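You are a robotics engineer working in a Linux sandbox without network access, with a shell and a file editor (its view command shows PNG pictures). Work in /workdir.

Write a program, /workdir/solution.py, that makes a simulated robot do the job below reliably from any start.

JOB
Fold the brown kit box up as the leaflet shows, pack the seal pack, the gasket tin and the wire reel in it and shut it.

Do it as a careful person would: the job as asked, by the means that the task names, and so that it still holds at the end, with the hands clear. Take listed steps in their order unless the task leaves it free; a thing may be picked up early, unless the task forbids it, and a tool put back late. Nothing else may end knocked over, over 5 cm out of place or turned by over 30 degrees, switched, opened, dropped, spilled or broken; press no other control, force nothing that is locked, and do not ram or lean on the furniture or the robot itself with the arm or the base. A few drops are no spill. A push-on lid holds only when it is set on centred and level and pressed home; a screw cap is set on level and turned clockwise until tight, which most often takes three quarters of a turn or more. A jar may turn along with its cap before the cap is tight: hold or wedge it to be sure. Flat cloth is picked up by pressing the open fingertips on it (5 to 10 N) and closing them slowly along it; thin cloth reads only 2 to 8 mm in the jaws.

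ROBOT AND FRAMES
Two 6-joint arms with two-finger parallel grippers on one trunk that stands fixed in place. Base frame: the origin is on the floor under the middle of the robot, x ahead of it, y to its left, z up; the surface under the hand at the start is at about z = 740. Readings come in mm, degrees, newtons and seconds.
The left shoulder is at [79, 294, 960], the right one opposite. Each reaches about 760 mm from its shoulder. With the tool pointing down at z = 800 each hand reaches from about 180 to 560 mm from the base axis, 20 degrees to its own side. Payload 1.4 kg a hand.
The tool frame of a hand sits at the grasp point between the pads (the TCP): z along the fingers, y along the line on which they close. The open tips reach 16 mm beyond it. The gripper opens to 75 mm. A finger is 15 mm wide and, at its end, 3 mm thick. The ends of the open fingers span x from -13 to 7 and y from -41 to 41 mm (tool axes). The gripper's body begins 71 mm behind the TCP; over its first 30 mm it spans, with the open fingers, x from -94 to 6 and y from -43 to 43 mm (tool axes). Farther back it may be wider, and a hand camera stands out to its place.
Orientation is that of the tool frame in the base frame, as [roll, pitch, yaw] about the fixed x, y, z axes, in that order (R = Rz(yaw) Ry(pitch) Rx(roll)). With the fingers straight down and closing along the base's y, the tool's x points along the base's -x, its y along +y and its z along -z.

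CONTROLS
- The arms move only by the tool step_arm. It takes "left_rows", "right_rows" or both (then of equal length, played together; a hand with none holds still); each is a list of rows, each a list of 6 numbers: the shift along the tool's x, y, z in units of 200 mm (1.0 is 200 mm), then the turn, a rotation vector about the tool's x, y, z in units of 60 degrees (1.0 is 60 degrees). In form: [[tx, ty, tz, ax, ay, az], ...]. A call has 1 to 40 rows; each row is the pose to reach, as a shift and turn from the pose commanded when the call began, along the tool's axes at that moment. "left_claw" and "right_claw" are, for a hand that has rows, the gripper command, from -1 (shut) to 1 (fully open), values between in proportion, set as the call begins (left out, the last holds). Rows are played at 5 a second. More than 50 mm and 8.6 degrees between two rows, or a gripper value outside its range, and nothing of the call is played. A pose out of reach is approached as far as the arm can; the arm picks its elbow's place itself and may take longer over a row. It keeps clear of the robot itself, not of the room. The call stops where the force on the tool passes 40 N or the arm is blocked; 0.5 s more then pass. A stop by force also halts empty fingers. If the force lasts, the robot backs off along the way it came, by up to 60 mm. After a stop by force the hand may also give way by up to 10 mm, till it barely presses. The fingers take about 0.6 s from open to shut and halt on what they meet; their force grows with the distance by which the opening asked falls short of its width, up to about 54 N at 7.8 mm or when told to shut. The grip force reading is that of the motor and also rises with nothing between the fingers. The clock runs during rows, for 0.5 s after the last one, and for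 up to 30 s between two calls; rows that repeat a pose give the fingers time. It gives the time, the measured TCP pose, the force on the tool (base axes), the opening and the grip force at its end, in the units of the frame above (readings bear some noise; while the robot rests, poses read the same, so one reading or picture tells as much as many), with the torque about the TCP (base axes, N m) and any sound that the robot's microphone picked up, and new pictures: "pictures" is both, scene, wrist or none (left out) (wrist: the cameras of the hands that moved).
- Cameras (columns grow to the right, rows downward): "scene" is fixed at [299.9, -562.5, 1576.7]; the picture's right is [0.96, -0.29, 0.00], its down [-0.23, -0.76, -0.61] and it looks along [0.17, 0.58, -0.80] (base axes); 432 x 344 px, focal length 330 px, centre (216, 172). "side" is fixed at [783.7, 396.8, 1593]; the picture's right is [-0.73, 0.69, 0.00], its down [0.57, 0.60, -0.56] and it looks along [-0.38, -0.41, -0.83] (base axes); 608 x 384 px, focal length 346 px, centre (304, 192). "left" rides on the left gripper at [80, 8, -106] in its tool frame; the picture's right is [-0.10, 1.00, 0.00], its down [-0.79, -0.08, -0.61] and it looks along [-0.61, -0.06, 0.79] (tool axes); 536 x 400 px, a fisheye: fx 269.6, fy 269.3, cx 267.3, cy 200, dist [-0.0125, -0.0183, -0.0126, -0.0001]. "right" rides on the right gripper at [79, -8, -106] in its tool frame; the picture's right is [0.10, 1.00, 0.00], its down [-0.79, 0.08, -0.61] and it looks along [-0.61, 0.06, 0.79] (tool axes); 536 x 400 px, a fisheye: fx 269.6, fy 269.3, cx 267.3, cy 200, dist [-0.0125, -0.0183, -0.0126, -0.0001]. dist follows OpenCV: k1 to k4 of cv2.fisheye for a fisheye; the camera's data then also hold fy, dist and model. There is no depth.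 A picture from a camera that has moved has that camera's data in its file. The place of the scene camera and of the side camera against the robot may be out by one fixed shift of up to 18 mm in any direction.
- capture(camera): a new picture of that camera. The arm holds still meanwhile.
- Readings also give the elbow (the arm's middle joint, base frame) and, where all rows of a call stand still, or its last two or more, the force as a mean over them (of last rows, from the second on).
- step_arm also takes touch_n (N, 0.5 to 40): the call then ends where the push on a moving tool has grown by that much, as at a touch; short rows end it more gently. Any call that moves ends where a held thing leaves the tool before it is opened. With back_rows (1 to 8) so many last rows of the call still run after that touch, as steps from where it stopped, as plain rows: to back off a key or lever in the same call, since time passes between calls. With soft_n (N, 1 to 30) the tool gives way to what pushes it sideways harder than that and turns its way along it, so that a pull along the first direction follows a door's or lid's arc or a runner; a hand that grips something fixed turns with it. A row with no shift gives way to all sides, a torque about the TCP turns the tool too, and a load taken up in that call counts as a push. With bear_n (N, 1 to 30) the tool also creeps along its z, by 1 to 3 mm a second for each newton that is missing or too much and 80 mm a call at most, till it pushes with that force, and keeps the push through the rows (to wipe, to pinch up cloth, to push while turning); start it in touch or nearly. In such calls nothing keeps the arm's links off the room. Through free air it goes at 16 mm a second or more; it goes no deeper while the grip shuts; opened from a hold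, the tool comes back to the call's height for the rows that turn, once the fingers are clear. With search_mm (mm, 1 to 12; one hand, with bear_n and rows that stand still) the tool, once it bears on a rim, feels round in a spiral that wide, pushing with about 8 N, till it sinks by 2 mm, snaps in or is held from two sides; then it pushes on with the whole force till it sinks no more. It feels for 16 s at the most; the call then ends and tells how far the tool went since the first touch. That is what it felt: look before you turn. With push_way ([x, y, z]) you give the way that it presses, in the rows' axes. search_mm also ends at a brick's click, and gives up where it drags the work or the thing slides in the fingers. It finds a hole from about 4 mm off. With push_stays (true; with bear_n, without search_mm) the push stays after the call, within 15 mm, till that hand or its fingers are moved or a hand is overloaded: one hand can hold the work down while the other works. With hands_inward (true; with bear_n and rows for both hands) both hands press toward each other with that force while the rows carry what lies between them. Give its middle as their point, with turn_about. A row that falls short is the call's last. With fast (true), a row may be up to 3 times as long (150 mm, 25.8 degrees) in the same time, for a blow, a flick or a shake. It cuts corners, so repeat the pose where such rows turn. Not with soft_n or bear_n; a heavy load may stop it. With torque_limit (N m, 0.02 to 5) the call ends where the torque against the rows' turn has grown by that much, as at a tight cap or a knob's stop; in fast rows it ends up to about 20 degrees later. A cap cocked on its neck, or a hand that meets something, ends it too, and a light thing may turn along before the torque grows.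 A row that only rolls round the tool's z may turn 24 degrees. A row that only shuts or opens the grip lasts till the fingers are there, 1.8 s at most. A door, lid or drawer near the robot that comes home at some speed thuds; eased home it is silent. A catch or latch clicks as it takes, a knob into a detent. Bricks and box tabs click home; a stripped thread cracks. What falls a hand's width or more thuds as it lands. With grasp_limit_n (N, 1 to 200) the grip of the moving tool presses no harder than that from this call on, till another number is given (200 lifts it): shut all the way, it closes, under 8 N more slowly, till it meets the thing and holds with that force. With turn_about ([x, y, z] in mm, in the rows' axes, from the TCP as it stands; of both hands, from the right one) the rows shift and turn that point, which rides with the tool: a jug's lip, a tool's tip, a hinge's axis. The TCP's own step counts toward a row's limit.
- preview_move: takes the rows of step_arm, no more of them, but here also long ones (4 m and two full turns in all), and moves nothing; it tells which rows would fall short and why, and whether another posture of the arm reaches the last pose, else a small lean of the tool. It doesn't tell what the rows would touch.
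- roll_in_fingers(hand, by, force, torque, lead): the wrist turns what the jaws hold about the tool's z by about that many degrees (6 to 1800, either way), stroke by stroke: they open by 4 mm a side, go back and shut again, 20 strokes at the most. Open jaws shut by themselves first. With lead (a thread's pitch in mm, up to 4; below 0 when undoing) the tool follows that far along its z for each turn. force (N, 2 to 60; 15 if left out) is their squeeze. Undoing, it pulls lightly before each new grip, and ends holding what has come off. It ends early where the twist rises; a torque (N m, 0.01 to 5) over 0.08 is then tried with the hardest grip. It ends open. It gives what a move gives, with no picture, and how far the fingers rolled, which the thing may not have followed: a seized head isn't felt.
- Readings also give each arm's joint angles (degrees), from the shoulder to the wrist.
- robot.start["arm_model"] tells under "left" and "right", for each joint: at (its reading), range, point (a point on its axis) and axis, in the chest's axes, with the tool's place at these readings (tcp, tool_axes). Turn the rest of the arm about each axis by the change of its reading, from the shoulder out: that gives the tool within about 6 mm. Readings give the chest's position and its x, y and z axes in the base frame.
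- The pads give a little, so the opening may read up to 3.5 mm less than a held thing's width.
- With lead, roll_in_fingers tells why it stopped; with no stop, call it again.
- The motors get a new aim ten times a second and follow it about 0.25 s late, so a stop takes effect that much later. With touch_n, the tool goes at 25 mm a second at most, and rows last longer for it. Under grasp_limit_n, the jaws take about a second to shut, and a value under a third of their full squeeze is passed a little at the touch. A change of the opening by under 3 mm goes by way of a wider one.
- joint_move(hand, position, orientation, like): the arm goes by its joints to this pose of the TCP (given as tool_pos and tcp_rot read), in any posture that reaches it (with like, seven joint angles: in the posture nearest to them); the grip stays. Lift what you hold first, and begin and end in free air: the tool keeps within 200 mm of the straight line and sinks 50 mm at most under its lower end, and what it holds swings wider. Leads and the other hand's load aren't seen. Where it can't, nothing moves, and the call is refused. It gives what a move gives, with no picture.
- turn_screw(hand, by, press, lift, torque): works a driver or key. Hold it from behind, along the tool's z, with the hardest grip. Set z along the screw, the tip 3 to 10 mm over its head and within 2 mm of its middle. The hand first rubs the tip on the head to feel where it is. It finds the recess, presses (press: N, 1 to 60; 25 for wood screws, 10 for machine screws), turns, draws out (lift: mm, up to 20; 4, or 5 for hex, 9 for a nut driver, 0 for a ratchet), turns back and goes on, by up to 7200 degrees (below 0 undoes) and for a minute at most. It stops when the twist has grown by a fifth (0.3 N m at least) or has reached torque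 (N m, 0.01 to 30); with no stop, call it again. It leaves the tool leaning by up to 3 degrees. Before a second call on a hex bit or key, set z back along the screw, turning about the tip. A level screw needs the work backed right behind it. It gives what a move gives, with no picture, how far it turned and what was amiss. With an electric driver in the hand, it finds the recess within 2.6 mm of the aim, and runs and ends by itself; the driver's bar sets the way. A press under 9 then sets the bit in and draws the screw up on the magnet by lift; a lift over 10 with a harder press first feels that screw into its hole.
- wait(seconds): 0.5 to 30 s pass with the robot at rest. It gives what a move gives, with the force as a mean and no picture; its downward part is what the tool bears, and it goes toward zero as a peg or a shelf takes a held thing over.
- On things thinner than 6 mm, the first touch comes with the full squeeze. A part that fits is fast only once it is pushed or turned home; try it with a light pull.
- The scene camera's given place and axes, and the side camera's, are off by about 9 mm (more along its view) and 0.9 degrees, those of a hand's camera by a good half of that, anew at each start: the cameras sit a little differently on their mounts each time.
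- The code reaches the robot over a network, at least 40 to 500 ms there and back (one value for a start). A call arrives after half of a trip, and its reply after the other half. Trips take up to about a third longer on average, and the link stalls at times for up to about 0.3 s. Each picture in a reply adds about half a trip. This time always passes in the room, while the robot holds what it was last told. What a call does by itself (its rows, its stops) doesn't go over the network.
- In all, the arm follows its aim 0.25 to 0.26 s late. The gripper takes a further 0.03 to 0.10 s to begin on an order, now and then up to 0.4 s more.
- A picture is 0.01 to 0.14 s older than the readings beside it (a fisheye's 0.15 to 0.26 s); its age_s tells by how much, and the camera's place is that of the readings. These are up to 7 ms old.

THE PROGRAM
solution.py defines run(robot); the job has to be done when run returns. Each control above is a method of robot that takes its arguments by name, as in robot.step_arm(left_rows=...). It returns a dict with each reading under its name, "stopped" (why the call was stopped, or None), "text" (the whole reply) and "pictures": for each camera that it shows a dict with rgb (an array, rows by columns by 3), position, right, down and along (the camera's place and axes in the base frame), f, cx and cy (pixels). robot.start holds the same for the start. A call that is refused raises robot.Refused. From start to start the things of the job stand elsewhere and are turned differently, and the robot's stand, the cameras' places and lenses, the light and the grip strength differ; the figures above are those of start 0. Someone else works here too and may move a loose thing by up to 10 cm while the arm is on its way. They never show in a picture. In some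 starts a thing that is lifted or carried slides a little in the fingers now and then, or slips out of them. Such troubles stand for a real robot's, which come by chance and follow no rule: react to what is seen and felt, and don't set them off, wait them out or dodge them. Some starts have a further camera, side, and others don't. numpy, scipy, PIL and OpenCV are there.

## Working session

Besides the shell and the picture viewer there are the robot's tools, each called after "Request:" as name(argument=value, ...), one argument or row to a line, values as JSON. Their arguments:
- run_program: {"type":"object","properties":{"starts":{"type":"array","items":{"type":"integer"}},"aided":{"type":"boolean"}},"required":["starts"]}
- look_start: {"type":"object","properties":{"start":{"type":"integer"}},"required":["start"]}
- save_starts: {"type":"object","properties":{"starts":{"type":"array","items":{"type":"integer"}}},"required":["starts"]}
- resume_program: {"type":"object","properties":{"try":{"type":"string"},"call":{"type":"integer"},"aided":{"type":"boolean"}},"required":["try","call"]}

Start 0 reads:
clock: 0.0
left_tool_pos: [341.3, 200.3, 950.7]
left_tcp_rot: [179.8, 0.1, 180.0]
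left_contact_force: [-0.4, -0.1, 0.5]
left_wrist_torque: [0.0, 0.0, 0.03]
left_gripper_width: 74.9
left_gripper_force: 0.1
left_joint angles: [17.2, 15.2, 0.0, 94.0, 70.8, 90.2, 17.2]
left_elbow: [144.7, 272.8, 1216.8]
right_tool_pos: [322.7, -86.0, 950.4]
right_tcp_rot: [-179.8, 0.1, -179.8]
right_contact_force: [-0.2, 0.1, 0.4]
right_wrist_torque: [-0.02, -0.02, -0.01]
right_gripper_width: 74.6
right_gripper_force: 0.0
right_joint angles: [35.0, 22.8, 0.0, 83.8, 73.4, 90.2, 34.8]
right_elbow: [160.1, -230.9, 1201.1]
chest position: [-0.0, -0.0, 959.9]
chest axes: [[1.0, -0.0004, 0.0], [0.0004, 1.0, 0.0], [0.0, 0.0, 1.0]]
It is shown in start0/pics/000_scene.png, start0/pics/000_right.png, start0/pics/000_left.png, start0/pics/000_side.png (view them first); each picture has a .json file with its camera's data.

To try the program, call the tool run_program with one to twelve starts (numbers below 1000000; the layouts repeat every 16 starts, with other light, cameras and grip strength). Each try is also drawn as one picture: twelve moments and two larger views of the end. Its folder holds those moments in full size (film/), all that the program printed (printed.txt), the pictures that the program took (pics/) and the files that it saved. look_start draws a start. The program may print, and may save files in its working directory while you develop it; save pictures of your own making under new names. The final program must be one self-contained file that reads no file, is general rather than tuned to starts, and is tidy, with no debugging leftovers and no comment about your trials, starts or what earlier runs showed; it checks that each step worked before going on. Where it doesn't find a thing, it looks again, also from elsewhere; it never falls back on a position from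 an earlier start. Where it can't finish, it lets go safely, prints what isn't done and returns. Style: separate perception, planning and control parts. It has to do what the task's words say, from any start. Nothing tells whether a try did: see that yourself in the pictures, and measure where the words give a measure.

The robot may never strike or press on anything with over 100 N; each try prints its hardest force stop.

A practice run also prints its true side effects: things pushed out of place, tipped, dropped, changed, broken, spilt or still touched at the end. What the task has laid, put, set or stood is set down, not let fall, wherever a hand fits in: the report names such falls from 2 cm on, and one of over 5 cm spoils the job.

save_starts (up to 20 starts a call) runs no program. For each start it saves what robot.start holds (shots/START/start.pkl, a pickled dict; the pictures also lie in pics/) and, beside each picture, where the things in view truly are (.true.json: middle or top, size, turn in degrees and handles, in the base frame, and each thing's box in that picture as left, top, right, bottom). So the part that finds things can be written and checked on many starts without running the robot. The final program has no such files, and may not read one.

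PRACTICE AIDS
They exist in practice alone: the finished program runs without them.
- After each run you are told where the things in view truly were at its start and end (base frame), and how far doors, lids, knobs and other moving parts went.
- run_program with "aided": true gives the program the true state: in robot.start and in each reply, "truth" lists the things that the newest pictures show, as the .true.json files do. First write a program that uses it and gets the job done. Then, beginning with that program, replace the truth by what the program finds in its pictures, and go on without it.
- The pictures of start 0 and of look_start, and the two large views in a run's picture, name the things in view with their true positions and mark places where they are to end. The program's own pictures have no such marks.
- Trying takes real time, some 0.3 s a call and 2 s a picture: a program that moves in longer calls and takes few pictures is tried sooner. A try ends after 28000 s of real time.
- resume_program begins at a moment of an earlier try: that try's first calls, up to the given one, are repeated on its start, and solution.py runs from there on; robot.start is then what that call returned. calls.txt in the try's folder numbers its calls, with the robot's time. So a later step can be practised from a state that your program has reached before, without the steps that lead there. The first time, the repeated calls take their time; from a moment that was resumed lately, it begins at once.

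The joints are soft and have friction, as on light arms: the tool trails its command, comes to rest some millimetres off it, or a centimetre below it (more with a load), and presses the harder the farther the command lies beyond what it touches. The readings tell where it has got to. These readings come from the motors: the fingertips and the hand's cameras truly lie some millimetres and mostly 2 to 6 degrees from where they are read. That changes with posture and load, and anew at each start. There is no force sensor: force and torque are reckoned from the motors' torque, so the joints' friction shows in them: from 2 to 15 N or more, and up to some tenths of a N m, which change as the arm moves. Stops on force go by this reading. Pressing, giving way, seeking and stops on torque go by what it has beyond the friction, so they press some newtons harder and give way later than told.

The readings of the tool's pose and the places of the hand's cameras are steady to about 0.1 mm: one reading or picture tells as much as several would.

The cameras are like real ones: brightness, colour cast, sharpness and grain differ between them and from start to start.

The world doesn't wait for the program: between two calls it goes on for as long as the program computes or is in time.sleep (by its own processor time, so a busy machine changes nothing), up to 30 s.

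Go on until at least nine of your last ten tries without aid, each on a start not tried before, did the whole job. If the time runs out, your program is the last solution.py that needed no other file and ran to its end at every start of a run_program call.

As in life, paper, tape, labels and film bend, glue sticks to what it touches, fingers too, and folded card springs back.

```bash
cd /workdir; ls -laR . | head -50; for f in start0/pics/*.json; do echo $f; cat $f; echo; done; nproc; free -g; python3 -V; pip list 2>/dev/null
```

```text
.:
total 16
drwxr-xr-x  4 agent agent 4096 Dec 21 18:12 .
drwxr-xr-x 22 root  root  4096 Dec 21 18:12 ..
drwxr-xr-x  2 agent agent 4096 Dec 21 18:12 pics
drwxr-xr-x  3 agent agent 4096 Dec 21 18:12 start0

./pics:
total 8
drwxr-xr-x 2 agent agent 4096 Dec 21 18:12 .
drwxr-xr-x 4 agent agent 4096 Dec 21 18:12 ..

./start0:
total 12
drwxr-xr-x 3 agent agent 4096 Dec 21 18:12 .
drwxr-xr-x 4 agent agent 4096 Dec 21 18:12 ..
drwxr-xr-x 2 agent agent 4096 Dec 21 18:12 pics

./start0/pics:
total 1208
drwxr-xr-x 2 agent agent   4096 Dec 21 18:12 .
drwxr-xr-x 3 agent agent   4096 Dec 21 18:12 ..
-rw-r--r-- 1 agent agent    275 Jan  1  1970 000_left.json
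-rw-r--r-- 1 agent agent 290395 Jan  1  1970 000_left.png
-rw-r--r-- 1 agent agent    275 Jan  1  1970 000_right.json
-rw-r--r-- 1 agent agent 304304 Jan  1  1970 000_right.png
-rw-r--r-- 1 agent agent    195 Jan  1  1970 000_scene.json
-rw-r--r-- 1 agent agent 222274 Jan  1  1970 000_scene.png
-rw-r--r-- 1 agent agent    196 Jan  1  1970 000_side.json
-rw-r--r-- 1 agent agent 386833 Jan  1  1970 000_side.png
start0/pics/000_left.json
{"position": [262.3, 206.9, 1058.2], "right": [0.0982, 0.9952, 0.0054], "down": [0.7853, -0.0809, 0.6138], "along": [0.6113, -0.0561, -0.7894], "f": 269.6, "cx": 267.3, "cy": 200.0, "fy": 269.3, "dist": [-0.0125, -0.0183, -0.0126, -0.0001], "model": "fisheye", "age_s": 0.23}
start0/pics/000_right.json
{"position": [244.6, -93.5, 1056.0], "right": [-0.1007, 0.9949, -0.0024], "down": [0.7848, 0.0809, 0.6144], "along": [0.6114, 0.0599, -0.789], "f": 269.6, "cx": 267.3, "cy": 200.0, "fy": 269.3, "dist": [-0.0125, -0.0183, -0.0126, -0.0001], "model": "fisheye", "age_s": 0.222}
start0/pics/000_scene.json
{"position": [299.9, -562.5, 1576.7], "right": [0.9584, -0.2855, 0.0], "down": [-0.2273, -0.7629, -0.6052], "along": [0.1728, 0.58, -0.7961], "f": 329.6, "cx": 216.0, "cy": 172.0, "age_s": 0.074}
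start0/pics/000_side.json
{"position": [783.7, 396.8, 1593.0], "right": [-0.7271, 0.6865, 0.0], "down": [0.5693, 0.6029, -0.5589], "along": [-0.3837, -0.4064, -0.8292], "f": 345.6, "cx": 304.0, "cy": 192.0, "age_s": 0.102}
2
               total        used        free      shared  buff/cache   available
Mem:               3           0           3           0           0           3
Swap:              0           0           0
Python 3.13.15
```

View /workdir/start0/pics/000_scene.png

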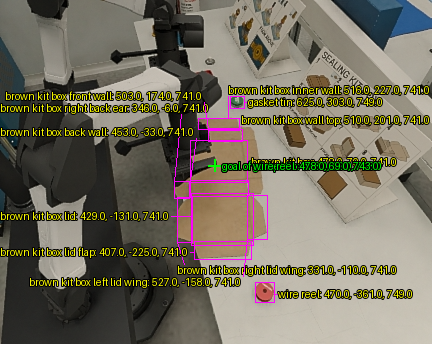

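View /workdir/start0/pics/000_side.png

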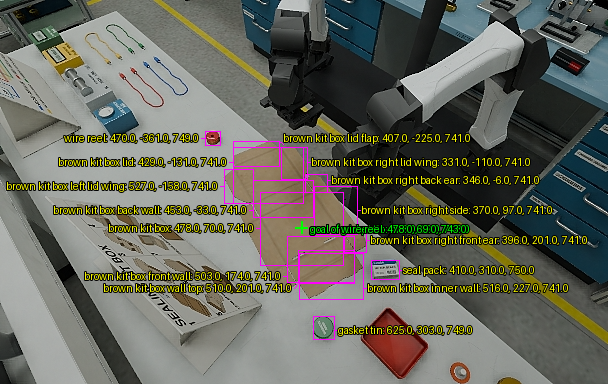

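View /workdir/start0/pics/000_left.png

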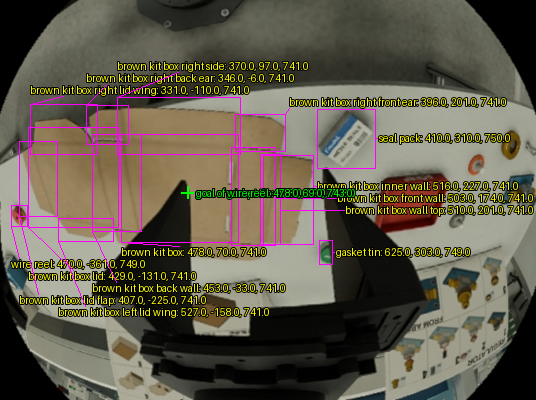

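View /workdir/start0/pics/000_right.png

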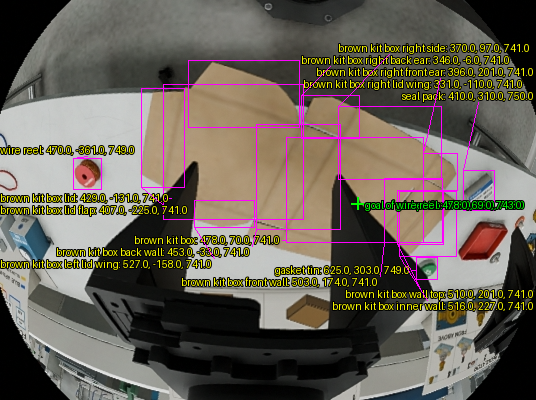

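Request:
save_starts(
  starts=[0,1,2,3,4,5,6,7,8,9,10,11,12,13,14,15],
)

```text
shots/0: start.pkl, pics/000_scene.true.json, pics/000_right.true.json, pics/000_left.true.json, pics/000_side.true.json
shots/1: start.pkl, pics/000_scene.true.json, pics/000_right.true.json, pics/000_left.true.json, pics/000_side.true.json
shots/2: start.pkl, pics/000_scene.true.json, pics/000_right.true.json, pics/000_left.true.json, pics/000_side.true.json
shots/3: start.pkl, pics/000_scene.true.json, pics/000_right.true.json, pics/000_left.true.json, pics/000_side.true.json
shots/4: start.pkl, pics/000_scene.true.json, pics/000_right.true.json, pics/000_left.true.json, pics/000_side.true.json
shots/5: start.pkl, pics/000_scene.true.json, pics/000_right.true.json, pics/000_left.true.json, pics/000_side.true.json
shots/6: start.pkl, pics/000_scene.true.json, pics/000_right.true.json, pics/000_left.true.json, pics/000_side.true.json
shots/7: start.pkl, pics/000_scene.true.json, pics/000_right.true.json, pics/000_left.true.json, pics/000_side.true.json
shots/8: start.pkl, pics/000_scene.true.json, pics/000_right.true.json, pics/000_left.true.json, pics/000_side.true.json
shots/9: start.pkl, pics/000_scene.true.json, pics/000_right.true.json, pics/000_left.true.json, pics/000_side.true.json
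shots/10: start.pkl, pics/000_scene.true.json, pics/000_right.true.json, pics/000_left.true.json, pics/000_side.true.json
shots/11: start.pkl, pics/000_scene.true.json, pics/000_right.true.json, pics/000_left.true.json, pics/000_side.true.json
shots/12: start.pkl, pics/000_scene.true.json, pics/000_right.true.json, pics/000_left.true.json, pics/000_side.true.json
shots/13: start.pkl, pics/000_scene.true.json, pics/000_right.true.json, pics/000_left.true.json, pics/000_side.true.json
shots/14: start.pkl, pics/000_scene.true.json, pics/000_right.true.json, pics/000_left.true.json, pics/000_side.true.json
shots/15: start.pkl, pics/000_scene.true.json, pics/000_right.true.json, pics/000_left.true.json, pics/000_side.true.json
```

```bash
cd /workdir; ls -R shots | head -40; python3 -c "
import numpy, scipy, cv2, PIL; print(numpy.__version__, scipy.__version__, cv2.__version__, PIL.__version__)"; python3 -c "import matplotlib"; python3 -c "import mujoco"; which gcc g++
```

```text
shots:
0
1
10
11
12
13
14
15
2
3
4
5
6
7
8
9

shots/0:
pics
start.pkl

shots/0/pics:
000_left.json
000_left.png
000_left.true.json
000_right.json
000_right.png
000_right.true.json
000_scene.json
000_scene.png
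000_scene.true.json
000_side.json
000_side.png
000_side.true.json

shots/1:
pics
start.pkl

2.3.5 1.16.1 4.12.0 12.3.0Traceback (most recent call last):
  File "<string>", line 1, in <module>
    import matplotlib
ModuleNotFoundError: No module named 'matplotlib'
which: no gcc in (/usr/local/sbin:/usr/local/bin:/usr/sbin:/usr/bin:/sbin:/bin)
which: no g++ in (/usr/local/sbin:/usr/local/bin:/usr/sbin:/usr/bin:/sbin:/bin)
```

```bash
cd /workdir; cat shots/0/pics/000_side.true.json; echo; python3 -c "
import pickle, pprint
s=pickle.load(open('shots/0/start.pkl','rb'))
for k,v in s.items():
    if k=='pictures':
        for c,p in v.items(): print(c,{a:(b.shape if a=='rgb' else b) for a,b in p.items()})
    else: print(k,':',v)
"
```

```text
{"time_s": 0.0, "things": [{"name": "brown kit box", "centre": [478.0, 70.0, 741.0], "size": [173.0, 163.0, 3.0], "yaw": 166.0, "tilt": 0, "foot_top_z": [740.0, 743.0], "box": [260, 192, 343, 265]}, {"name": "seal pack", "centre": [410.0, 310.0, 750.0], "size": [62.0, 40.0, 20.0], "yaw": 142.0, "tilt": 0, "foot_top_z": [740.0, 760.0], "box": [371, 260, 399, 279]}, {"name": "brown kit box inside", "top": [478.0, 69.0, 743.0], "size": [146.0, 126.0], "yaw": 166.0}, {"name": "gasket tin", "centre": [625.0, 303.0, 749.0], "size": [48.0, 48.0, 19.0], "yaw": -106.0, "tilt": 0, "foot_top_z": [740.0, 759.0], "box": [313, 316, 334, 339]}, {"name": "wire reel", "centre": [470.0, -361.0, 749.0], "size": [44.0, 44.0, 19.0], "yaw": 126.0, "tilt": 0, "foot_top_z": [740.0, 759.0], "box": [205, 131, 220, 145]}, {"name": "brown kit box right lid wing", "centre": [331.0, -110.0, 741.0], "handles": [[314.0, -118.0, 741.0]], "moves": "turns", "axis": [0.24, 0.97, 0.0], "pivot": [350.0, -112.0, 741.0], "now": 0.0, "shut_open": [90.0, 0.0], "box": [281, 147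, 307, 179]}, {"name": "brown kit box right front ear", "centre": [396.0, 201.0, 741.0], "handles": [[405.0, 222.0, 741.0]], "moves": "turns", "axis": [0.97, -0.24, 0.0], "pivot": [388.0, 173.0, 741.0], "now": -0.0, "shut_open": [90.0, 0.0], "box": [344, 227, 366, 252]}, {"name": "brown kit box right back ear", "centre": [346.0, -6.0, 741.0], "handles": [[345.0, -28.0, 741.0]], "moves": "turns", "axis": [-0.97, 0.24, 0.0], "pivot": [351.0, 21.0, 741.0], "now": 0.0, "shut_open": [90.0, 0.0], "box": [305, 174, 327, 192]}, {"name": "brown kit box right side", "centre": [370.0, 97.0, 741.0], "moves": "turns", "axis": [0.24, 0.97, 0.0], "pivot": [394.0, 91.0, 741.0], "now": 0.0, "shut_open": [90.0, 0.0], "box": [314, 186, 357, 234]}, {"name": "brown kit box lid", "centre": [429.0, -131.0, 741.0], "moves": "turns", "axis": [-0.97, 0.24, 0.0], "pivot": [448.0, -57.0, 741.0], "now": -0.0, "shut_open": [90.0, 0.0], "box": [233, 147, 303, 203]}, {"name": "brown kit box back wall", "centre": [453.0, -33.0, 741.0], "moves": "turns", "axis": [-0.97, 0.24, 0.0], "pivot": [459.0, -9.0, 741.0], "now": -0.0, "shut_open": [90.0, 0.0], "box": [253, 180, 313, 217]}, {"name": "brown kit box lid flap", "centre": [407.0, -225.0, 741.0], "handles": [[404.0, -237.0, 741.0]], "moves": "turns", "axis": [-0.97, 0.24, 0.0], "pivot": [411.0, -205.0, 741.0], "now": 0.0, "shut_open": [90.0, 0.0], "box": [233, 141, 279, 166]}, {"name": "brown kit box front wall", "centre": [503.0, 174.0, 741.0], "moves": "turns", "axis": [0.97, -0.24, 0.0], "pivot": [498.0, 150.0, 741.0], "now": -0.0, "shut_open": [90.0, 0.0], "box": [287, 236, 354, 282]}, {"name": "brown kit box wall top", "centre": [510.0, 201.0, 741.0], "moves": "turns", "axis": [0.97, -0.24, 0.0], "pivot": [509.0, 197.0, 741.0], "now": -0.0, "shut_open":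 [90.0, 0.0], "box": [298, 250, 354, 283]}, {"name": "brown kit box inner wall", "centre": [516.0, 227.0, 741.0], "handles": [[520.0, 243.0, 741.0]], "moves": "turns", "axis": [0.97, -0.24, 0.0], "pivot": [511.0, 204.0, 741.0], "now": -0.0, "shut_open": [90.0, 0.0], "box": [299, 253, 363, 299]}, {"name": "brown kit box left lid wing", "centre": [527.0, -158.0, 741.0], "handles": [[538.0, -172.0, 741.0]], "moves": "turns", "axis": [-0.24, -0.97, 0.0], "pivot": [509.0, -151.0, 741.0], "now": 0.0, "shut_open": [90.0, 0.0], "box": [224, 169, 253, 203]}]}
stopped : None
text : clock: 0.0
left_tool_pos: [341.3, 200.3, 950.7]
left_tcp_rot: [179.8, 0.1, 180.0]
left_contact_force: [-0.4, -0.1, 0.5]
left_wrist_torque: [0.0, 0.0, 0.03]
left_gripper_width: 74.9
left_gripper_force: 0.1
left_joint angles: [17.2, 15.2, 0.0, 94.0, 70.8, 90.2, 17.2]
left_elbow: [144.7, 272.8, 1216.8]
right_tool_pos: [322.7, -86.0, 950.4]
right_tcp_rot: [-179.8, 0.1, -179.8]
right_contact_force: [-0.2, 0.1, 0.4]
right_wrist_torque: [-0.02, -0.02, -0.01]
right_gripper_width: 74.6
right_gripper_force: 0.0
right_joint angles: [35.0, 22.8, 0.0, 83.8, 73.4, 90.2, 34.8]
right_elbow: [160.1, -230.9, 1201.1]
chest position: [-0.0, -0.0, 959.9]
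chest axes: [[1.0, -0.0004, 0.0], [0.0004, 1.0, 0.0], [0.0, 0.0, 1.0]]
clock : 0.0
left_tool_pos : [341.3, 200.3, 950.7]
left_tcp_rot : [179.8, 0.1, 180.0]
left_contact_force : [-0.4, -0.1, 0.5]
left_wrist_torque : [0.0, 0.0, 0.03]
left_gripper_width : 74.9
left_gripper_force : 0.1
left_joint angles : [17.2, 15.2, 0.0, 94.0, 70.8, 90.2, 17.2]
left_elbow : [144.7, 272.8, 1216.8]
right_tool_pos : [322.7, -86.0, 950.4]
right_tcp_rot : [-179.8, 0.1, -179.8]
right_contact_force : [-0.2, 0.1, 0.4]
right_wrist_torque : [-0.02, -0.02, -0.01]
right_gripper_width : 74.6
right_gripper_force : 0.0
right_joint angles : [35.0, 22.8, 0.0, 83.8, 73.4, 90.2, 34.8]
right_elbow : [160.1, -230.9, 1201.1]
chest position : [-0.0, -0.0, 959.9]
chest axes : [[1.0, -0.0004, 0.0], [0.0004, 1.0, 0.0], [0.0, 0.0, 1.0]]
scene {'position': array([ 299.9, -562.5, 1576.7]), 'right': array([ 0.9584, -0.2855,  0.    ]), 'down': array([-0.2273, -0.7629, -0.6052]), 'along': array([ 0.1728,  0.58  , -0.7961]), 'f': 329.6, 'cx': 216.0, 'cy': 172.0, 'age_s': 0.074, 'rgb': (344, 432, 3)}
right {'position': array([ 244.6,  -93.5, 1056. ]), 'right': array([-0.1007,  0.9949, -0.0024]), 'down': array([0.7848, 0.0809, 0.6144]), 'along': array([ 0.6114,  0.0599, -0.789 ]), 'f': 269.6, 'cx': 267.3, 'cy': 200.0, 'fy': 269.3, 'dist': array([-0.0125, -0.0183, -0.0126, -0.0001]), 'model': 'fisheye', 'age_s': 0.222, 'rgb': (400, 536, 3)}
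left {'position': array([ 262.3,  206.9, 1058.2]), 'right': array([0.0982, 0.9952, 0.0054]), 'down': array([ 0.7853, -0.0809,  0.6138]), 'along': array([ 0.6113, -0.0561, -0.7894]), 'f': 269.6, 'cx': 267.3, 'cy': 200.0, 'fy': 269.3, 'dist': array([-0.0125, -0.0183, -0.0126, -0.0001]), 'model': 'fisheye', 'age_s': 0.23, 'rgb': (400, 536, 3)}
side {'position': array([ 783.7,  396.8, 1593. ]), 'right': array([-0.7271,  0.6865,  0.    ]), 'down': array([ 0.5693,  0.6029, -0.5589]), 'along': array([-0.3837, -0.4064, -0.8292]), 'f': 345.6, 'cx': 304.0, 'cy': 192.0, 'age_s': 0.102, 'rgb': (384, 608, 3)}
arm_model : {'left': {'at': [17.16, 15.17, 0.0, 93.97, 70.84, 90.21, 17.16], 'range': [[-148.0, 173.0], [-88.0, 118.0], [0.0, 0.0], [2.0, 175.0], [-88.0, 88.0], [2.0, 178.0], [-118.0, 118.0]], 'point': [[60.0, 300.0, -40.9], [79.1, 294.1, 0.0], [79.1, 294.1, 0.0], [145.1, 273.7, 254.8], [385.1, 199.6, 231.1], [422.8, 188.0, 157.2], [385.1, 199.7, 121.8]], 'axis': [[0.0, 0.0, -1.0], [0.2951, 0.9555, 0.0], [0.0, 0.0, 0.0], [0.2951, 0.9555, 0.0], [0.2951, 0.9555, 0.0], [0.9555, -0.2951, 0.0003], [-0.0014, -0.0035, 1.0]], 'slides': [False, False, False, False, False, False, False], 'tcp': [341.3, 200.2, -9.2], 'tool_axes': [[-1.0, 0.0, -0.0014], [0.0, 1.0, 0.0035], [0.0014, 0.0035, -1.0]]}, 'right': {'at': [35.01, 22.83, 0.0, 83.78, 73.43, 90.21, 34.79], 'range': [[-148.0, 173.0], [-88.0, 118.0], [0.0, 0.0], [2.0, 175.0], [-88.0, 88.0], [2.0, 178.0], [-118.0, 118.0]], 'point': [[60.0, -300.0, -40.9], [76.4, -288.5, 0.0], [76.4, -288.5, 0.0], [160.3, -229.7, 243.3], [366.6, -85.2, 230.8], [398.9, -62.6, 156.7], [366.6, -85.4, 121.5]], 'axis': [[0.0, 0.0, 1.0], [-0.5737, 0.819, 0.0], [0.0, 0.0, 0.0], [-0.5737, 0.819, 0.0], [-0.5737, 0.819, 0.0], [-0.819, -0.5737, 0.0008], [0.0015, -0.0034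, -1.0]], 'slides': [False, False, False, False, False, False, False], 'tcp': [322.8, -86.0, -9.6], 'tool_axes': [[-1.0, -0.0038, -0.0015], [-0.0038, 1.0, -0.0034], [0.0015, -0.0034, -1.0]]}}
```

```bash
cd /workdir; mkdir -p v; python3 -c "
from PIL import Image
for c in ['scene','side','left','right']:
    im=Image.open(f'shots/0/pics/000_{c}.png'); im.resize((im.width*3,im.height*3),Image.LANCZOS).save(f'v/s0_{c}.png')
ims=[Image.open(f'shots/{i}/pics/000_scene.png') for i in range(16)]
W,H=ims[0].size
M=Image.new('RGB',(W*4,H*4))
for i,im in enumerate(ims): M.paste(im,((i%4)*W,(i//4)*H))
M.save('v/all_scene.png')
"
```

```text
(no output)
```

View /workdir/v/s0_scene.png

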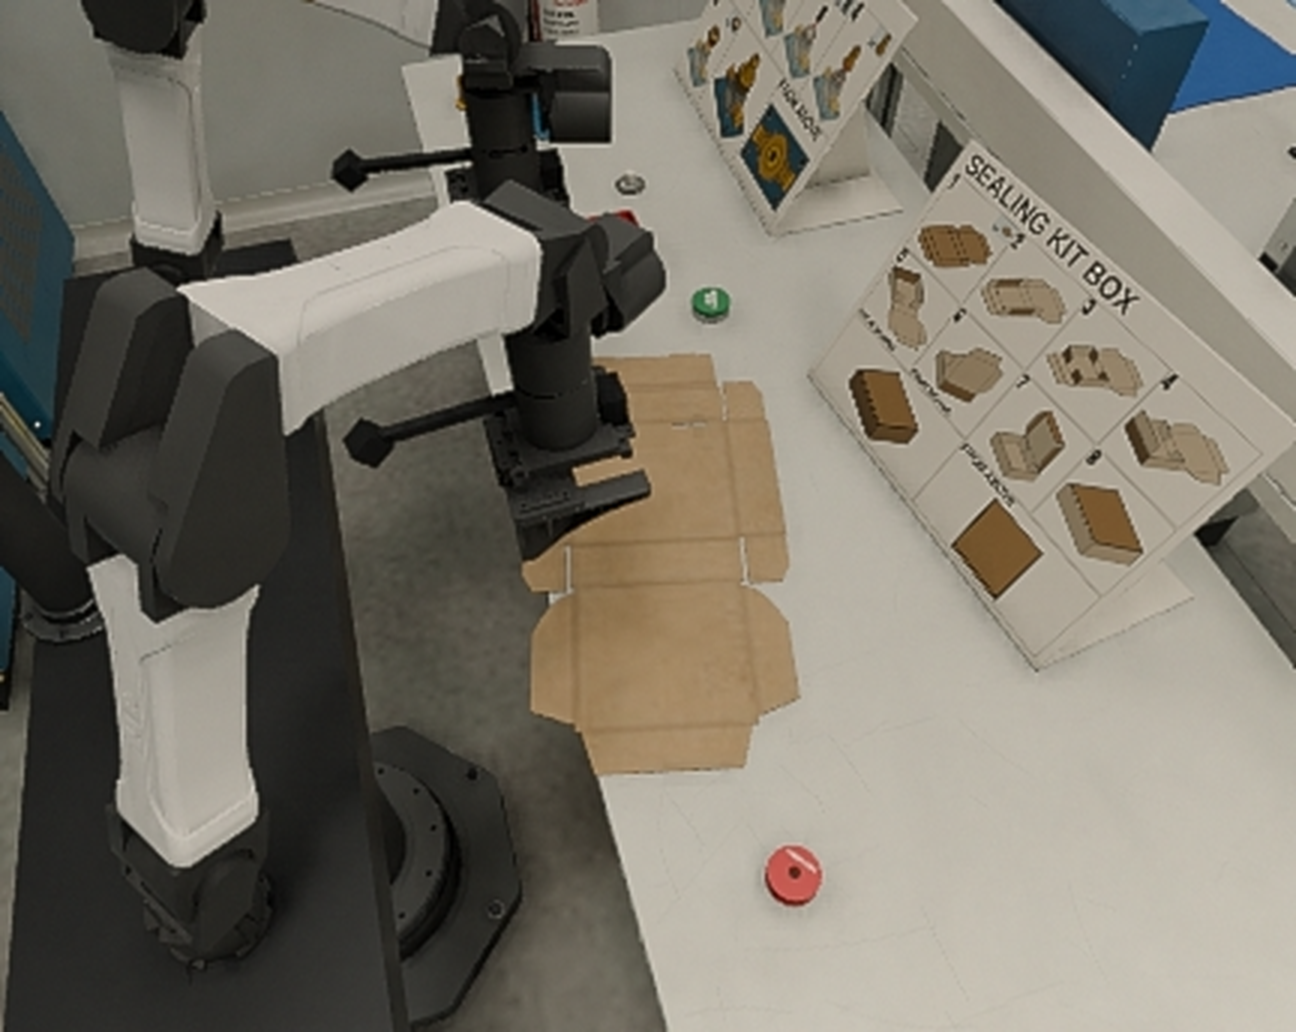

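View /workdir/v/s0_side.png

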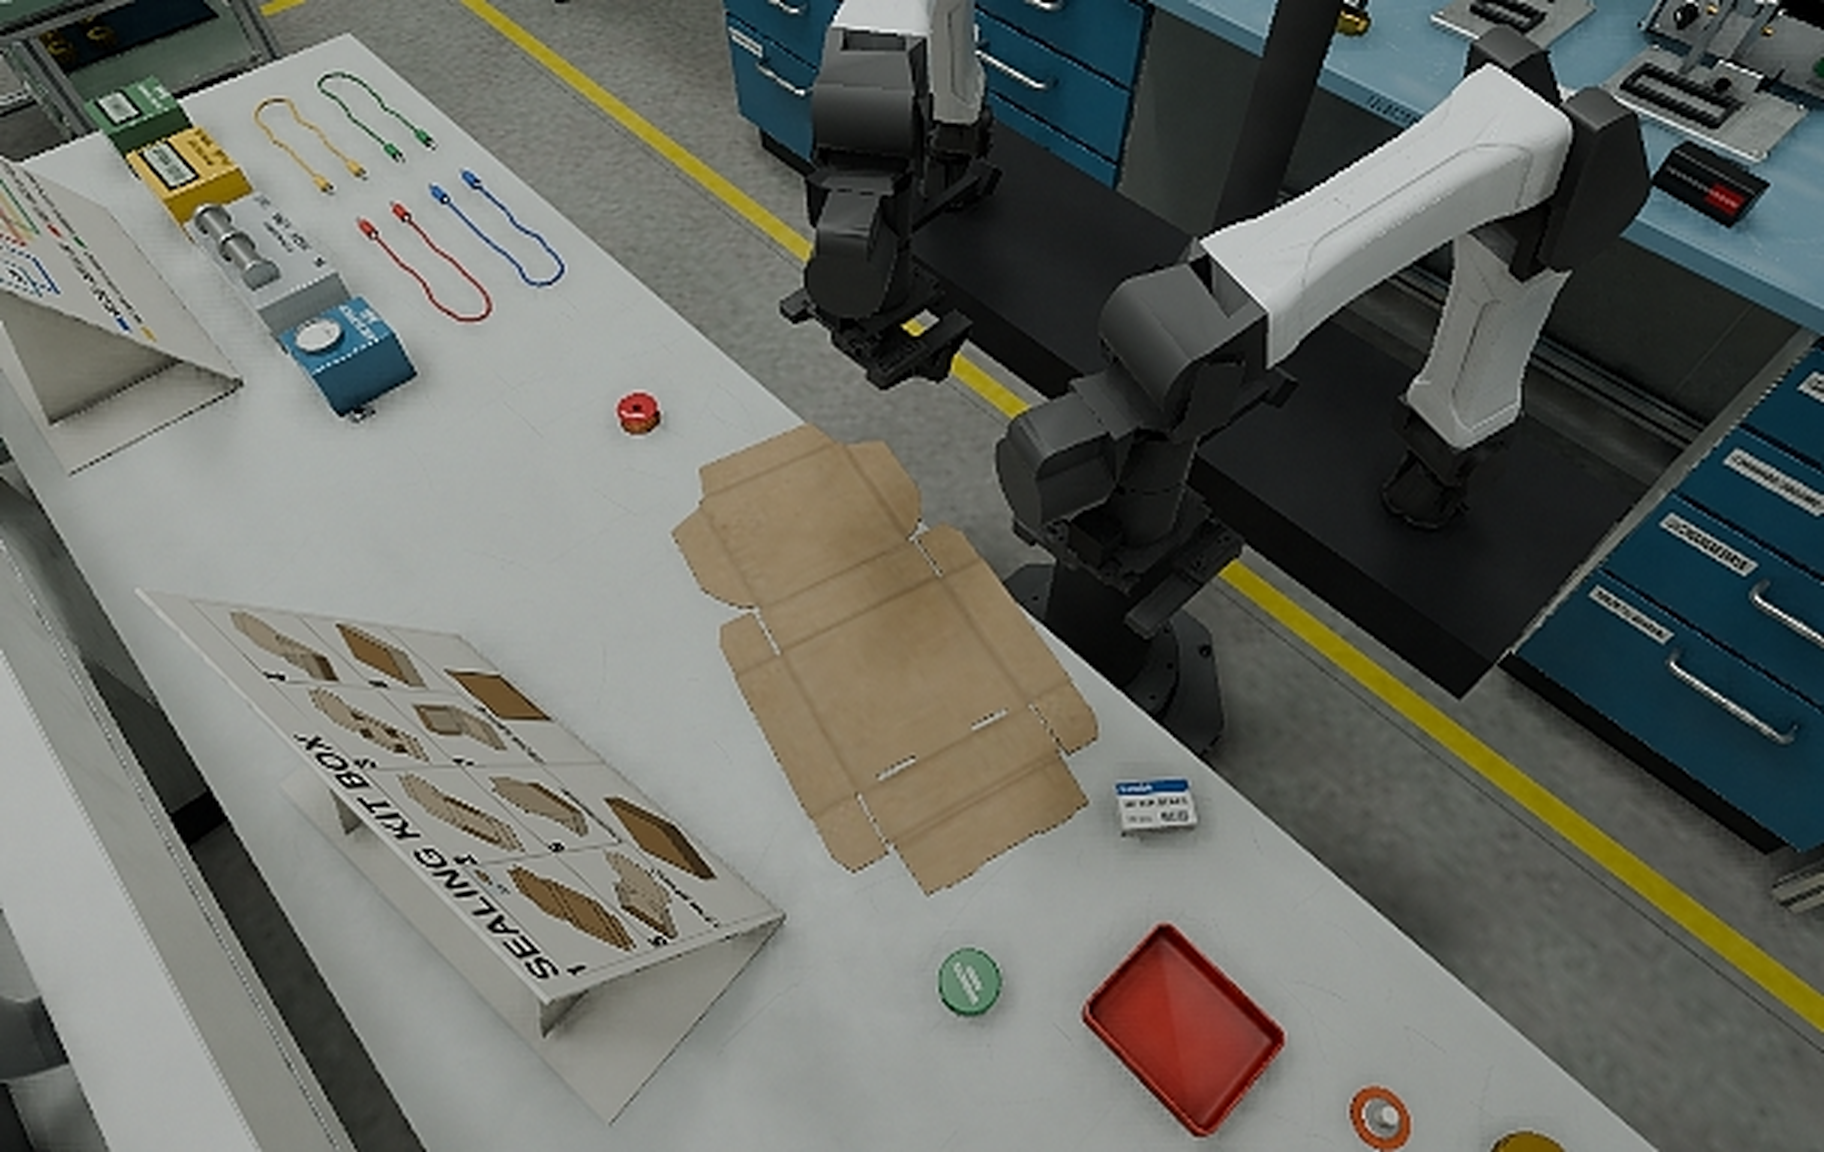

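View /workdir/v/all_scene.png

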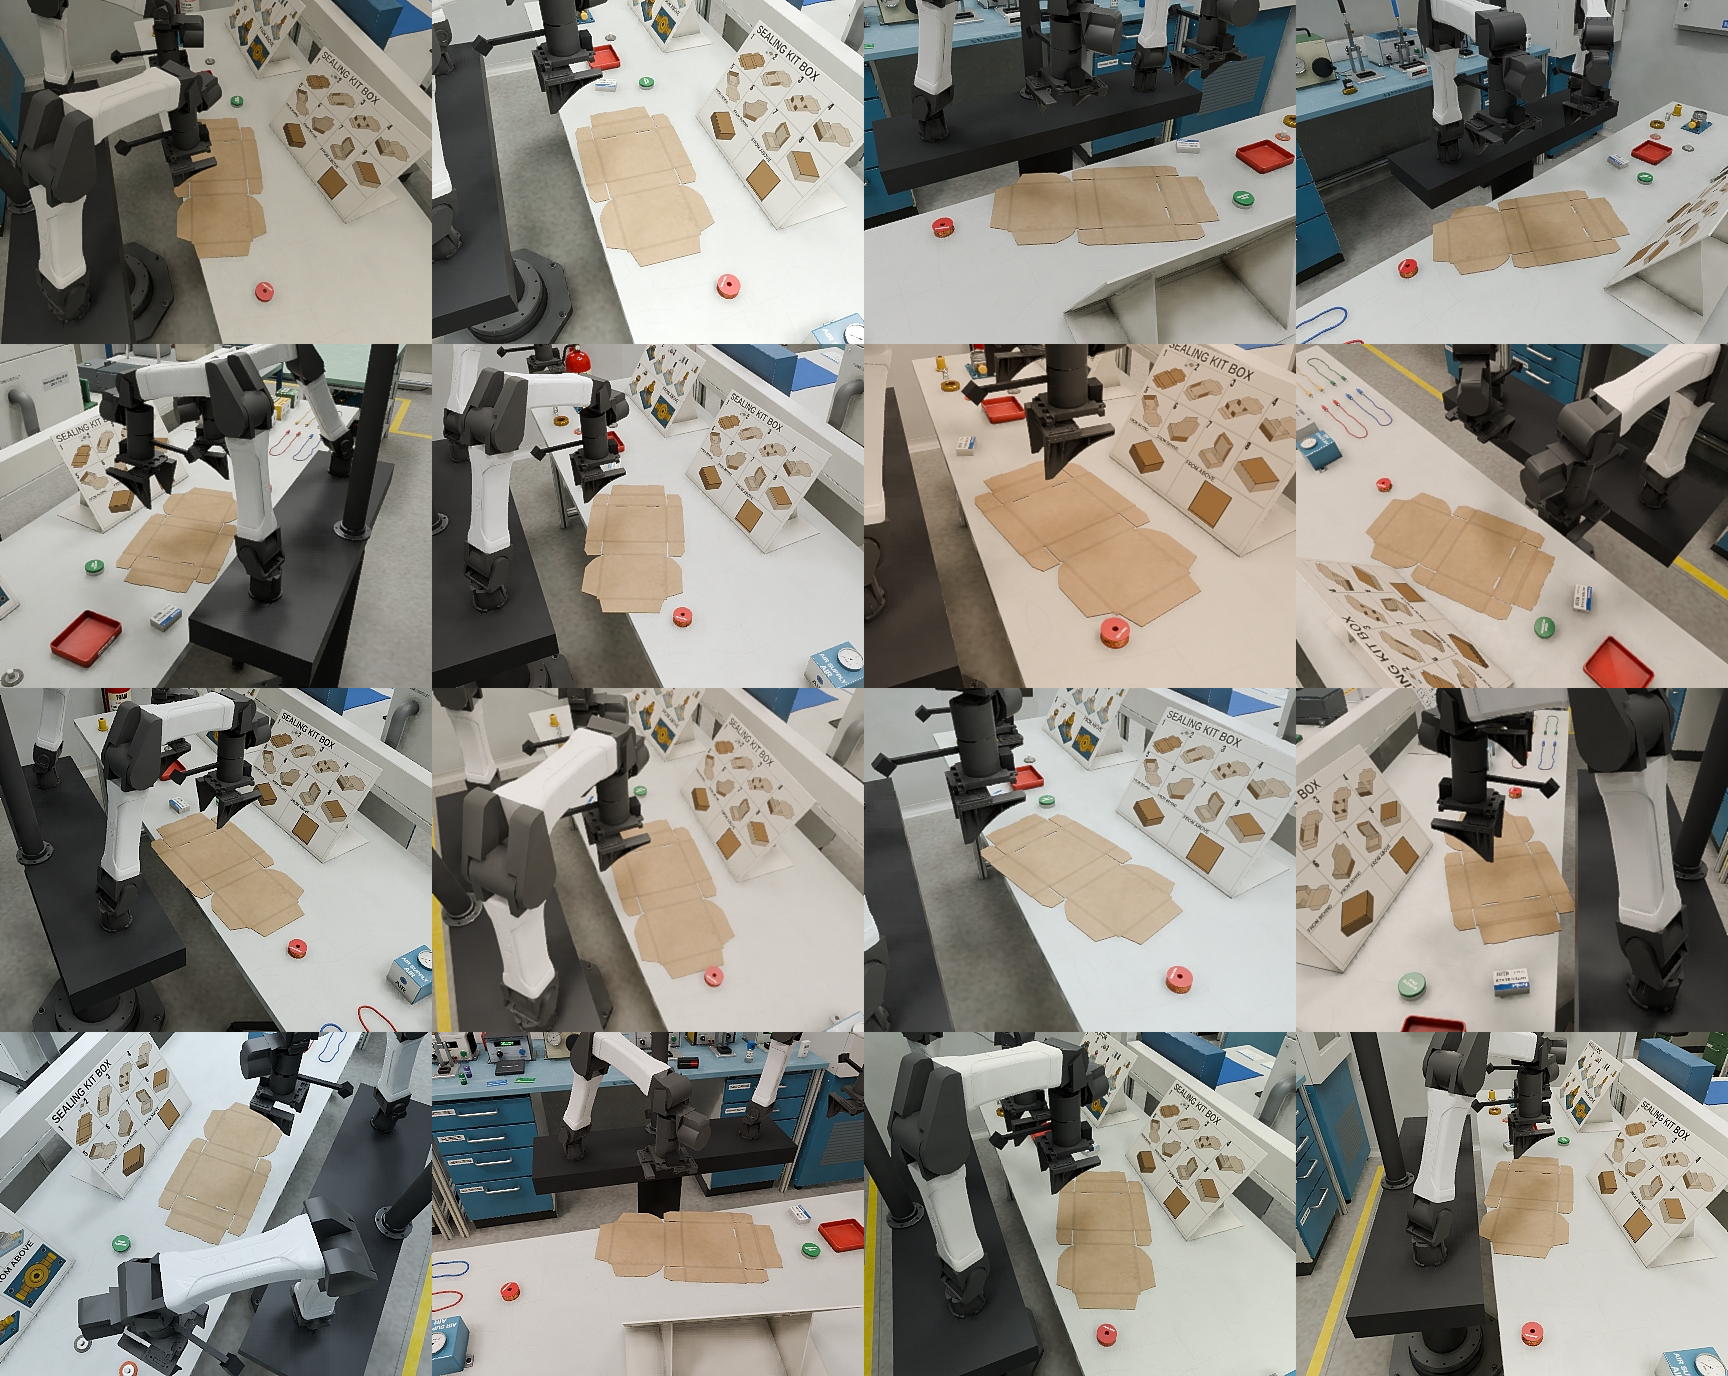

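```bash
cd /workdir; python3 -c "
import json,glob,pickle, numpy as np
for i in range(16):
    T={}
    for f in glob.glob(f'shots/{i}/pics/*.true.json'):
        for t in json.load(open(f))['things']: T[t['name']]=t
    s=pickle.load(open(f'shots/{i}/start.pkl','rb'))
    print(i, list(s['pictures']), s['left_tool_pos'], s['right_tool_pos'], s['chest position'])
    for n in ['brown kit box','seal pack','gasket tin','wire reel']:
        t=T.get(n); print('    ',n,t and (t['centre'],t['size'],t['yaw']))
    print('    ',len(T))
"
python3 -c "
import json,glob,pickle, numpy as np
acc={}
for i in range(16):
    T={}
    for f in glob.glob(f'shots/{i}/pics/*.true.json'):
        for t in json.load(open(f))['things']: T[t['name']]=t
    b=T['brown kit box']; c=np.array(b['centre'][:2]); 
    p1=np.array(T['brown kit box lid flap']['pivot'][:2]); p2=np.array(T['brown kit box inner wall']['pivot'][:2])
    v=(p2-p1)/np.linalg.norm(p2-p1); u=np.array([v[1],-v[0]])
    for n,t in T.items():
        if 'box' not in n: continue
        for k in ['centre','pivot','handles','top']:
            if k in t:
                p=np.array(t[k]).ravel()[:2]-c
                acc.setdefault((n,k),[]).append([p@u,p@v])
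for k in sorted(acc): a=np.array(acc[k]); print(k,a.mean(0).round(1),a.std(0).round(1),len(a))
"
```

```text
0 ['scene', 'right', 'left', 'side'] [341.3, 200.3, 950.7] [322.7, -86.0, 950.4] [-0.0, -0.0, 959.9]
     brown kit box ([478.0, 70.0, 741.0], [173.0, 163.0, 3.0], 166.0)
     seal pack ([410.0, 310.0, 750.0], [62.0, 40.0, 20.0], 142.0)
     gasket tin ([625.0, 303.0, 749.0], [48.0, 48.0, 19.0], -106.0)
     wire reel ([470.0, -361.0, 749.0], [44.0, 44.0, 19.0], 126.0)
     16
1 ['scene', 'right', 'left', 'side'] [277.3, 444.3, 976.1] [303.8, -137.9, 1016.4] [0.1, -0.2, 960.2]
     brown kit box ([488.0, -76.0, 741.0], [173.0, 163.0, 3.0], 176.0)
     seal pack ([503.0, 232.0, 750.0], [62.0, 40.0, 20.0], 154.0)
     gasket tin ([624.0, 199.0, 749.0], [48.0, 48.0, 19.0], 80.0)
     wire reel ([545.0, -496.0, 749.0], [44.0, 44.0, 19.0], -138.0)
     16
2 ['scene', 'right', 'left', 'side'] [302.5, 249.8, 998.7] [264.6, -59.8, 983.5] [-0.1, -0.0, 960.0]
     brown kit box ([366.0, 74.0, 741.0], [173.0, 163.0, 3.0], 158.0)
     seal pack ([246.0, 334.0, 750.0], [62.0, 40.0, 20.0], 58.0)
     gasket tin ([487.0, 304.0, 749.0], [48.0, 48.0, 19.0], 85.0)
     wire reel ([268.0, -343.0, 749.0], [44.0, 44.0, 19.0], 75.0)
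     16
3 ['scene', 'right', 'left', 'side'] [272.7, 20.7, 953.1] [311.6, -335.8, 1017.9] [0.1, -0.1, 960.1]
     brown kit box ([386.0, -195.0, 741.0], [173.0, 163.0, 3.0], 149.0)
     seal pack ([330.0, 199.0, 750.0], [62.0, 40.0, 20.0], 167.0)
     gasket tin ([448.0, 172.0, 749.0], [48.0, 48.0, 19.0], -145.0)
     wire reel ([262.0, -565.0, 749.0], [44.0, 44.0, 19.0], -54.0)
     16
4 ['scene', 'right', 'left', 'side'] [337.8, 245.1, 984.1] [273.6, -3.9, 951.8] [-0.1, 0.1, 959.9]
     brown kit box ([385.0, 93.0, 741.0], [173.0, 163.0, 3.0], -169.0)
     seal pack ([265.0, 358.0, 750.0], [62.0, 40.0, 20.0], 80.0)
     gasket tin ([521.0, 286.0, 749.0], [48.0, 48.0, 19.0], 124.0)
     wire reel ([289.0, -296.0, 749.0], [44.0, 44.0, 19.0], 158.0)
     16
5 ['scene', 'right', 'left', 'side'] [336.3, 513.6, 951.4] [312.9, -118.4, 950.7] [-0.1, 0.1, 960.0]
     brown kit box ([474.0, -52.0, 741.0], [173.0, 163.0, 3.0], 157.0)
     seal pack ([512.0, 242.0, 750.0], [62.0, 40.0, 20.0], 68.0)
     gasket tin ([400.0, 180.0, 749.0], [48.0, 48.0, 19.0], 57.0)
     wire reel ([448.0, -413.0, 749.0], [44.0, 44.0, 19.0], -43.0)
     16
6 ['scene', 'right', 'left', 'side'] [360.0, 168.0, 950.1] [349.8, -183.1, 950.3] [0.1, -0.0, 960.0]
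     brown kit box ([422.0, -48.0, 741.0], [173.0, 163.0, 3.0], -167.0)
     seal pack ([295.0, 268.0, 750.0], [62.0, 40.0, 20.0], -109.0)
     gasket tin ([499.0, 295.0, 749.0], [48.0, 48.0, 19.0], 12.0)
     wire reel ([388.0, -380.0, 749.0], [44.0, 44.0, 19.0], 29.0)
     16
7 ['scene', 'right', 'left', 'side'] [315.9, 236.9, 977.6] [267.7, -55.8, 996.2] [-0.0, 0.1, 959.9]
     brown kit box ([448.0, 60.0, 741.0], [173.0, 163.0, 3.0], -160.0)
     seal pack ([352.0, 328.0, 750.0], [62.0, 40.0, 20.0], 34.0)
     gasket tin ([470.0, 310.0, 749.0], [48.0, 48.0, 19.0], -148.0)
     wire reel ([490.0, -326.0, 749.0], [44.0, 44.0, 19.0], 119.0)
     16
8 ['scene', 'right', 'left', 'side'] [316.3, 105.8, 951.1] [326.3, -223.4, 1007.4] [-0.1, -0.0, 960.2]
     brown kit box ([412.0, -82.0, 741.0], [173.0, 163.0, 3.0], -174.0)
     seal pack ([423.0, 163.0, 750.0], [62.0, 40.0, 20.0], 98.0)
     gasket tin ([561.0, 121.0, 749.0], [48.0, 48.0, 19.0], 148.0)
     wire reel ([429.0, -482.0, 749.0], [44.0, 44.0, 19.0], -59.0)
     16
9 ['scene', 'right', 'left', 'side'] [294.3, 158.9, 996.8] [260.3, -84.5, 1016.0] [0.1, -0.0, 960.1]
     brown kit box ([459.0, 9.0, 741.0], [173.0, 163.0, 3.0], 172.0)
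     seal pack ([366.0, 333.0, 750.0], [62.0, 40.0, 20.0], 47.0)
     gasket tin ([537.0, 332.0, 749.0], [48.0, 48.0, 19.0], -178.0)
     wire reel ([438.0, -338.0, 749.0], [44.0, 44.0, 19.0], -62.0)
     16
10 ['scene', 'right', 'left', 'side'] [340.9, 197.6, 951.0] [260.8, -77.2, 983.1] [-0.0, 0.1, 960.0]
     brown kit box ([475.0, 85.0, 741.0], [173.0, 163.0, 3.0], -162.0)
     seal pack ([419.0, 399.0, 750.0], [62.0, 40.0, 20.0], 20.0)
     gasket tin ([545.0, 319.0, 749.0], [48.0, 48.0, 19.0], 176.0)
     wire reel ([525.0, -344.0, 749.0], [44.0, 44.0, 19.0], -146.0)
     16
11 ['scene', 'right', 'left', 'side'] [319.4, 92.8, 950.6] [287.6, -167.9, 1013.0] [0.2, -0.1, 960.0]
     brown kit box ([325.0, -53.0, 741.0], [173.0, 163.0, 3.0], -160.0)
     seal pack ([272.0, 235.0, 750.0], [62.0, 40.0, 20.0], 14.0)
     gasket tin ([443.0, 264.0, 749.0], [48.0, 48.0, 19.0], -27.0)
     wire reel ([350.0, -468.0, 749.0], [44.0, 44.0, 19.0], 81.0)
     16
12 ['scene', 'right', 'left', 'side'] [241.1, 486.5, 985.0] [264.5, -65.8, 1002.7] [-0.0, -0.2, 960.1]
     brown kit box ([424.0, 27.0, 741.0], [173.0, 163.0, 3.0], -175.0)
     seal pack ([353.0, 302.0, 750.0], [62.0, 40.0, 20.0], 137.0)
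     gasket tin ([560.0, 323.0, 749.0], [48.0, 48.0, 19.0], 17.0)
     wire reel ([328.0, -395.0, 749.0], [44.0, 44.0, 19.0], -145.0)
     16
13 ['scene', 'right', 'left', 'side'] [243.1, 484.9, 1020.5] [325.4, -79.4, 950.5] [0.0, 0.1, 960.0]
     brown kit box ([422.0, 47.0, 741.0], [173.0, 163.0, 3.0], 166.0)
     seal pack ([370.0, 352.0, 750.0], [62.0, 40.0, 20.0], 1.0)
     gasket tin ([512.0, 305.0, 749.0], [48.0, 48.0, 19.0], 82.0)
     wire reel ([478.0, -500.0, 749.0], [44.0, 44.0, 19.0], -43.0)
     16
14 ['scene', 'right', 'left', 'side'] [261.5, 76.6, 979.5] [285.1, -170.9, 1010.6] [-0.0, 0.0, 960.0]
     brown kit box ([472.0, -63.0, 741.0], [173.0, 163.0, 3.0], 157.0)
     seal pack ([557.0, 231.0, 750.0], [62.0, 40.0, 20.0], -156.0)
     gasket tin ([431.0, 255.0, 749.0], [48.0, 48.0, 19.0], -125.0)
     wire reel ([315.0, -421.0, 749.0], [44.0, 44.0, 19.0], 131.0)
     16
15 ['scene', 'right', 'left', 'side'] [313.9, 238.6, 950.7] [271.5, -18.5, 950.8] [-0.0, 0.0, 960.3]
     brown kit box ([343.0, 107.0, 741.0], [173.0, 163.0, 3.0], 165.0)
     seal pack ([313.0, 372.0, 750.0], [62.0, 40.0, 20.0], 19.0)
     gasket tin ([515.0, 379.0, 749.0], [48.0, 48.0, 19.0], -76.0)
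     wire reel ([254.0, -435.0, 749.0], [44.0, 44.0, 19.0], -21.0)
     16Traceback (most recent call last):
  File "<string>", line 9, in <module>
    p1=np.array(T['brown kit box lid flap']['pivot'][:2]); p2=np.array(T['brown kit box inner wall']['pivot'][:2])
                ~^^^^^^^^^^^^^^^^^^^^^^^^^^
KeyError: 'brown kit box lid flap'
```

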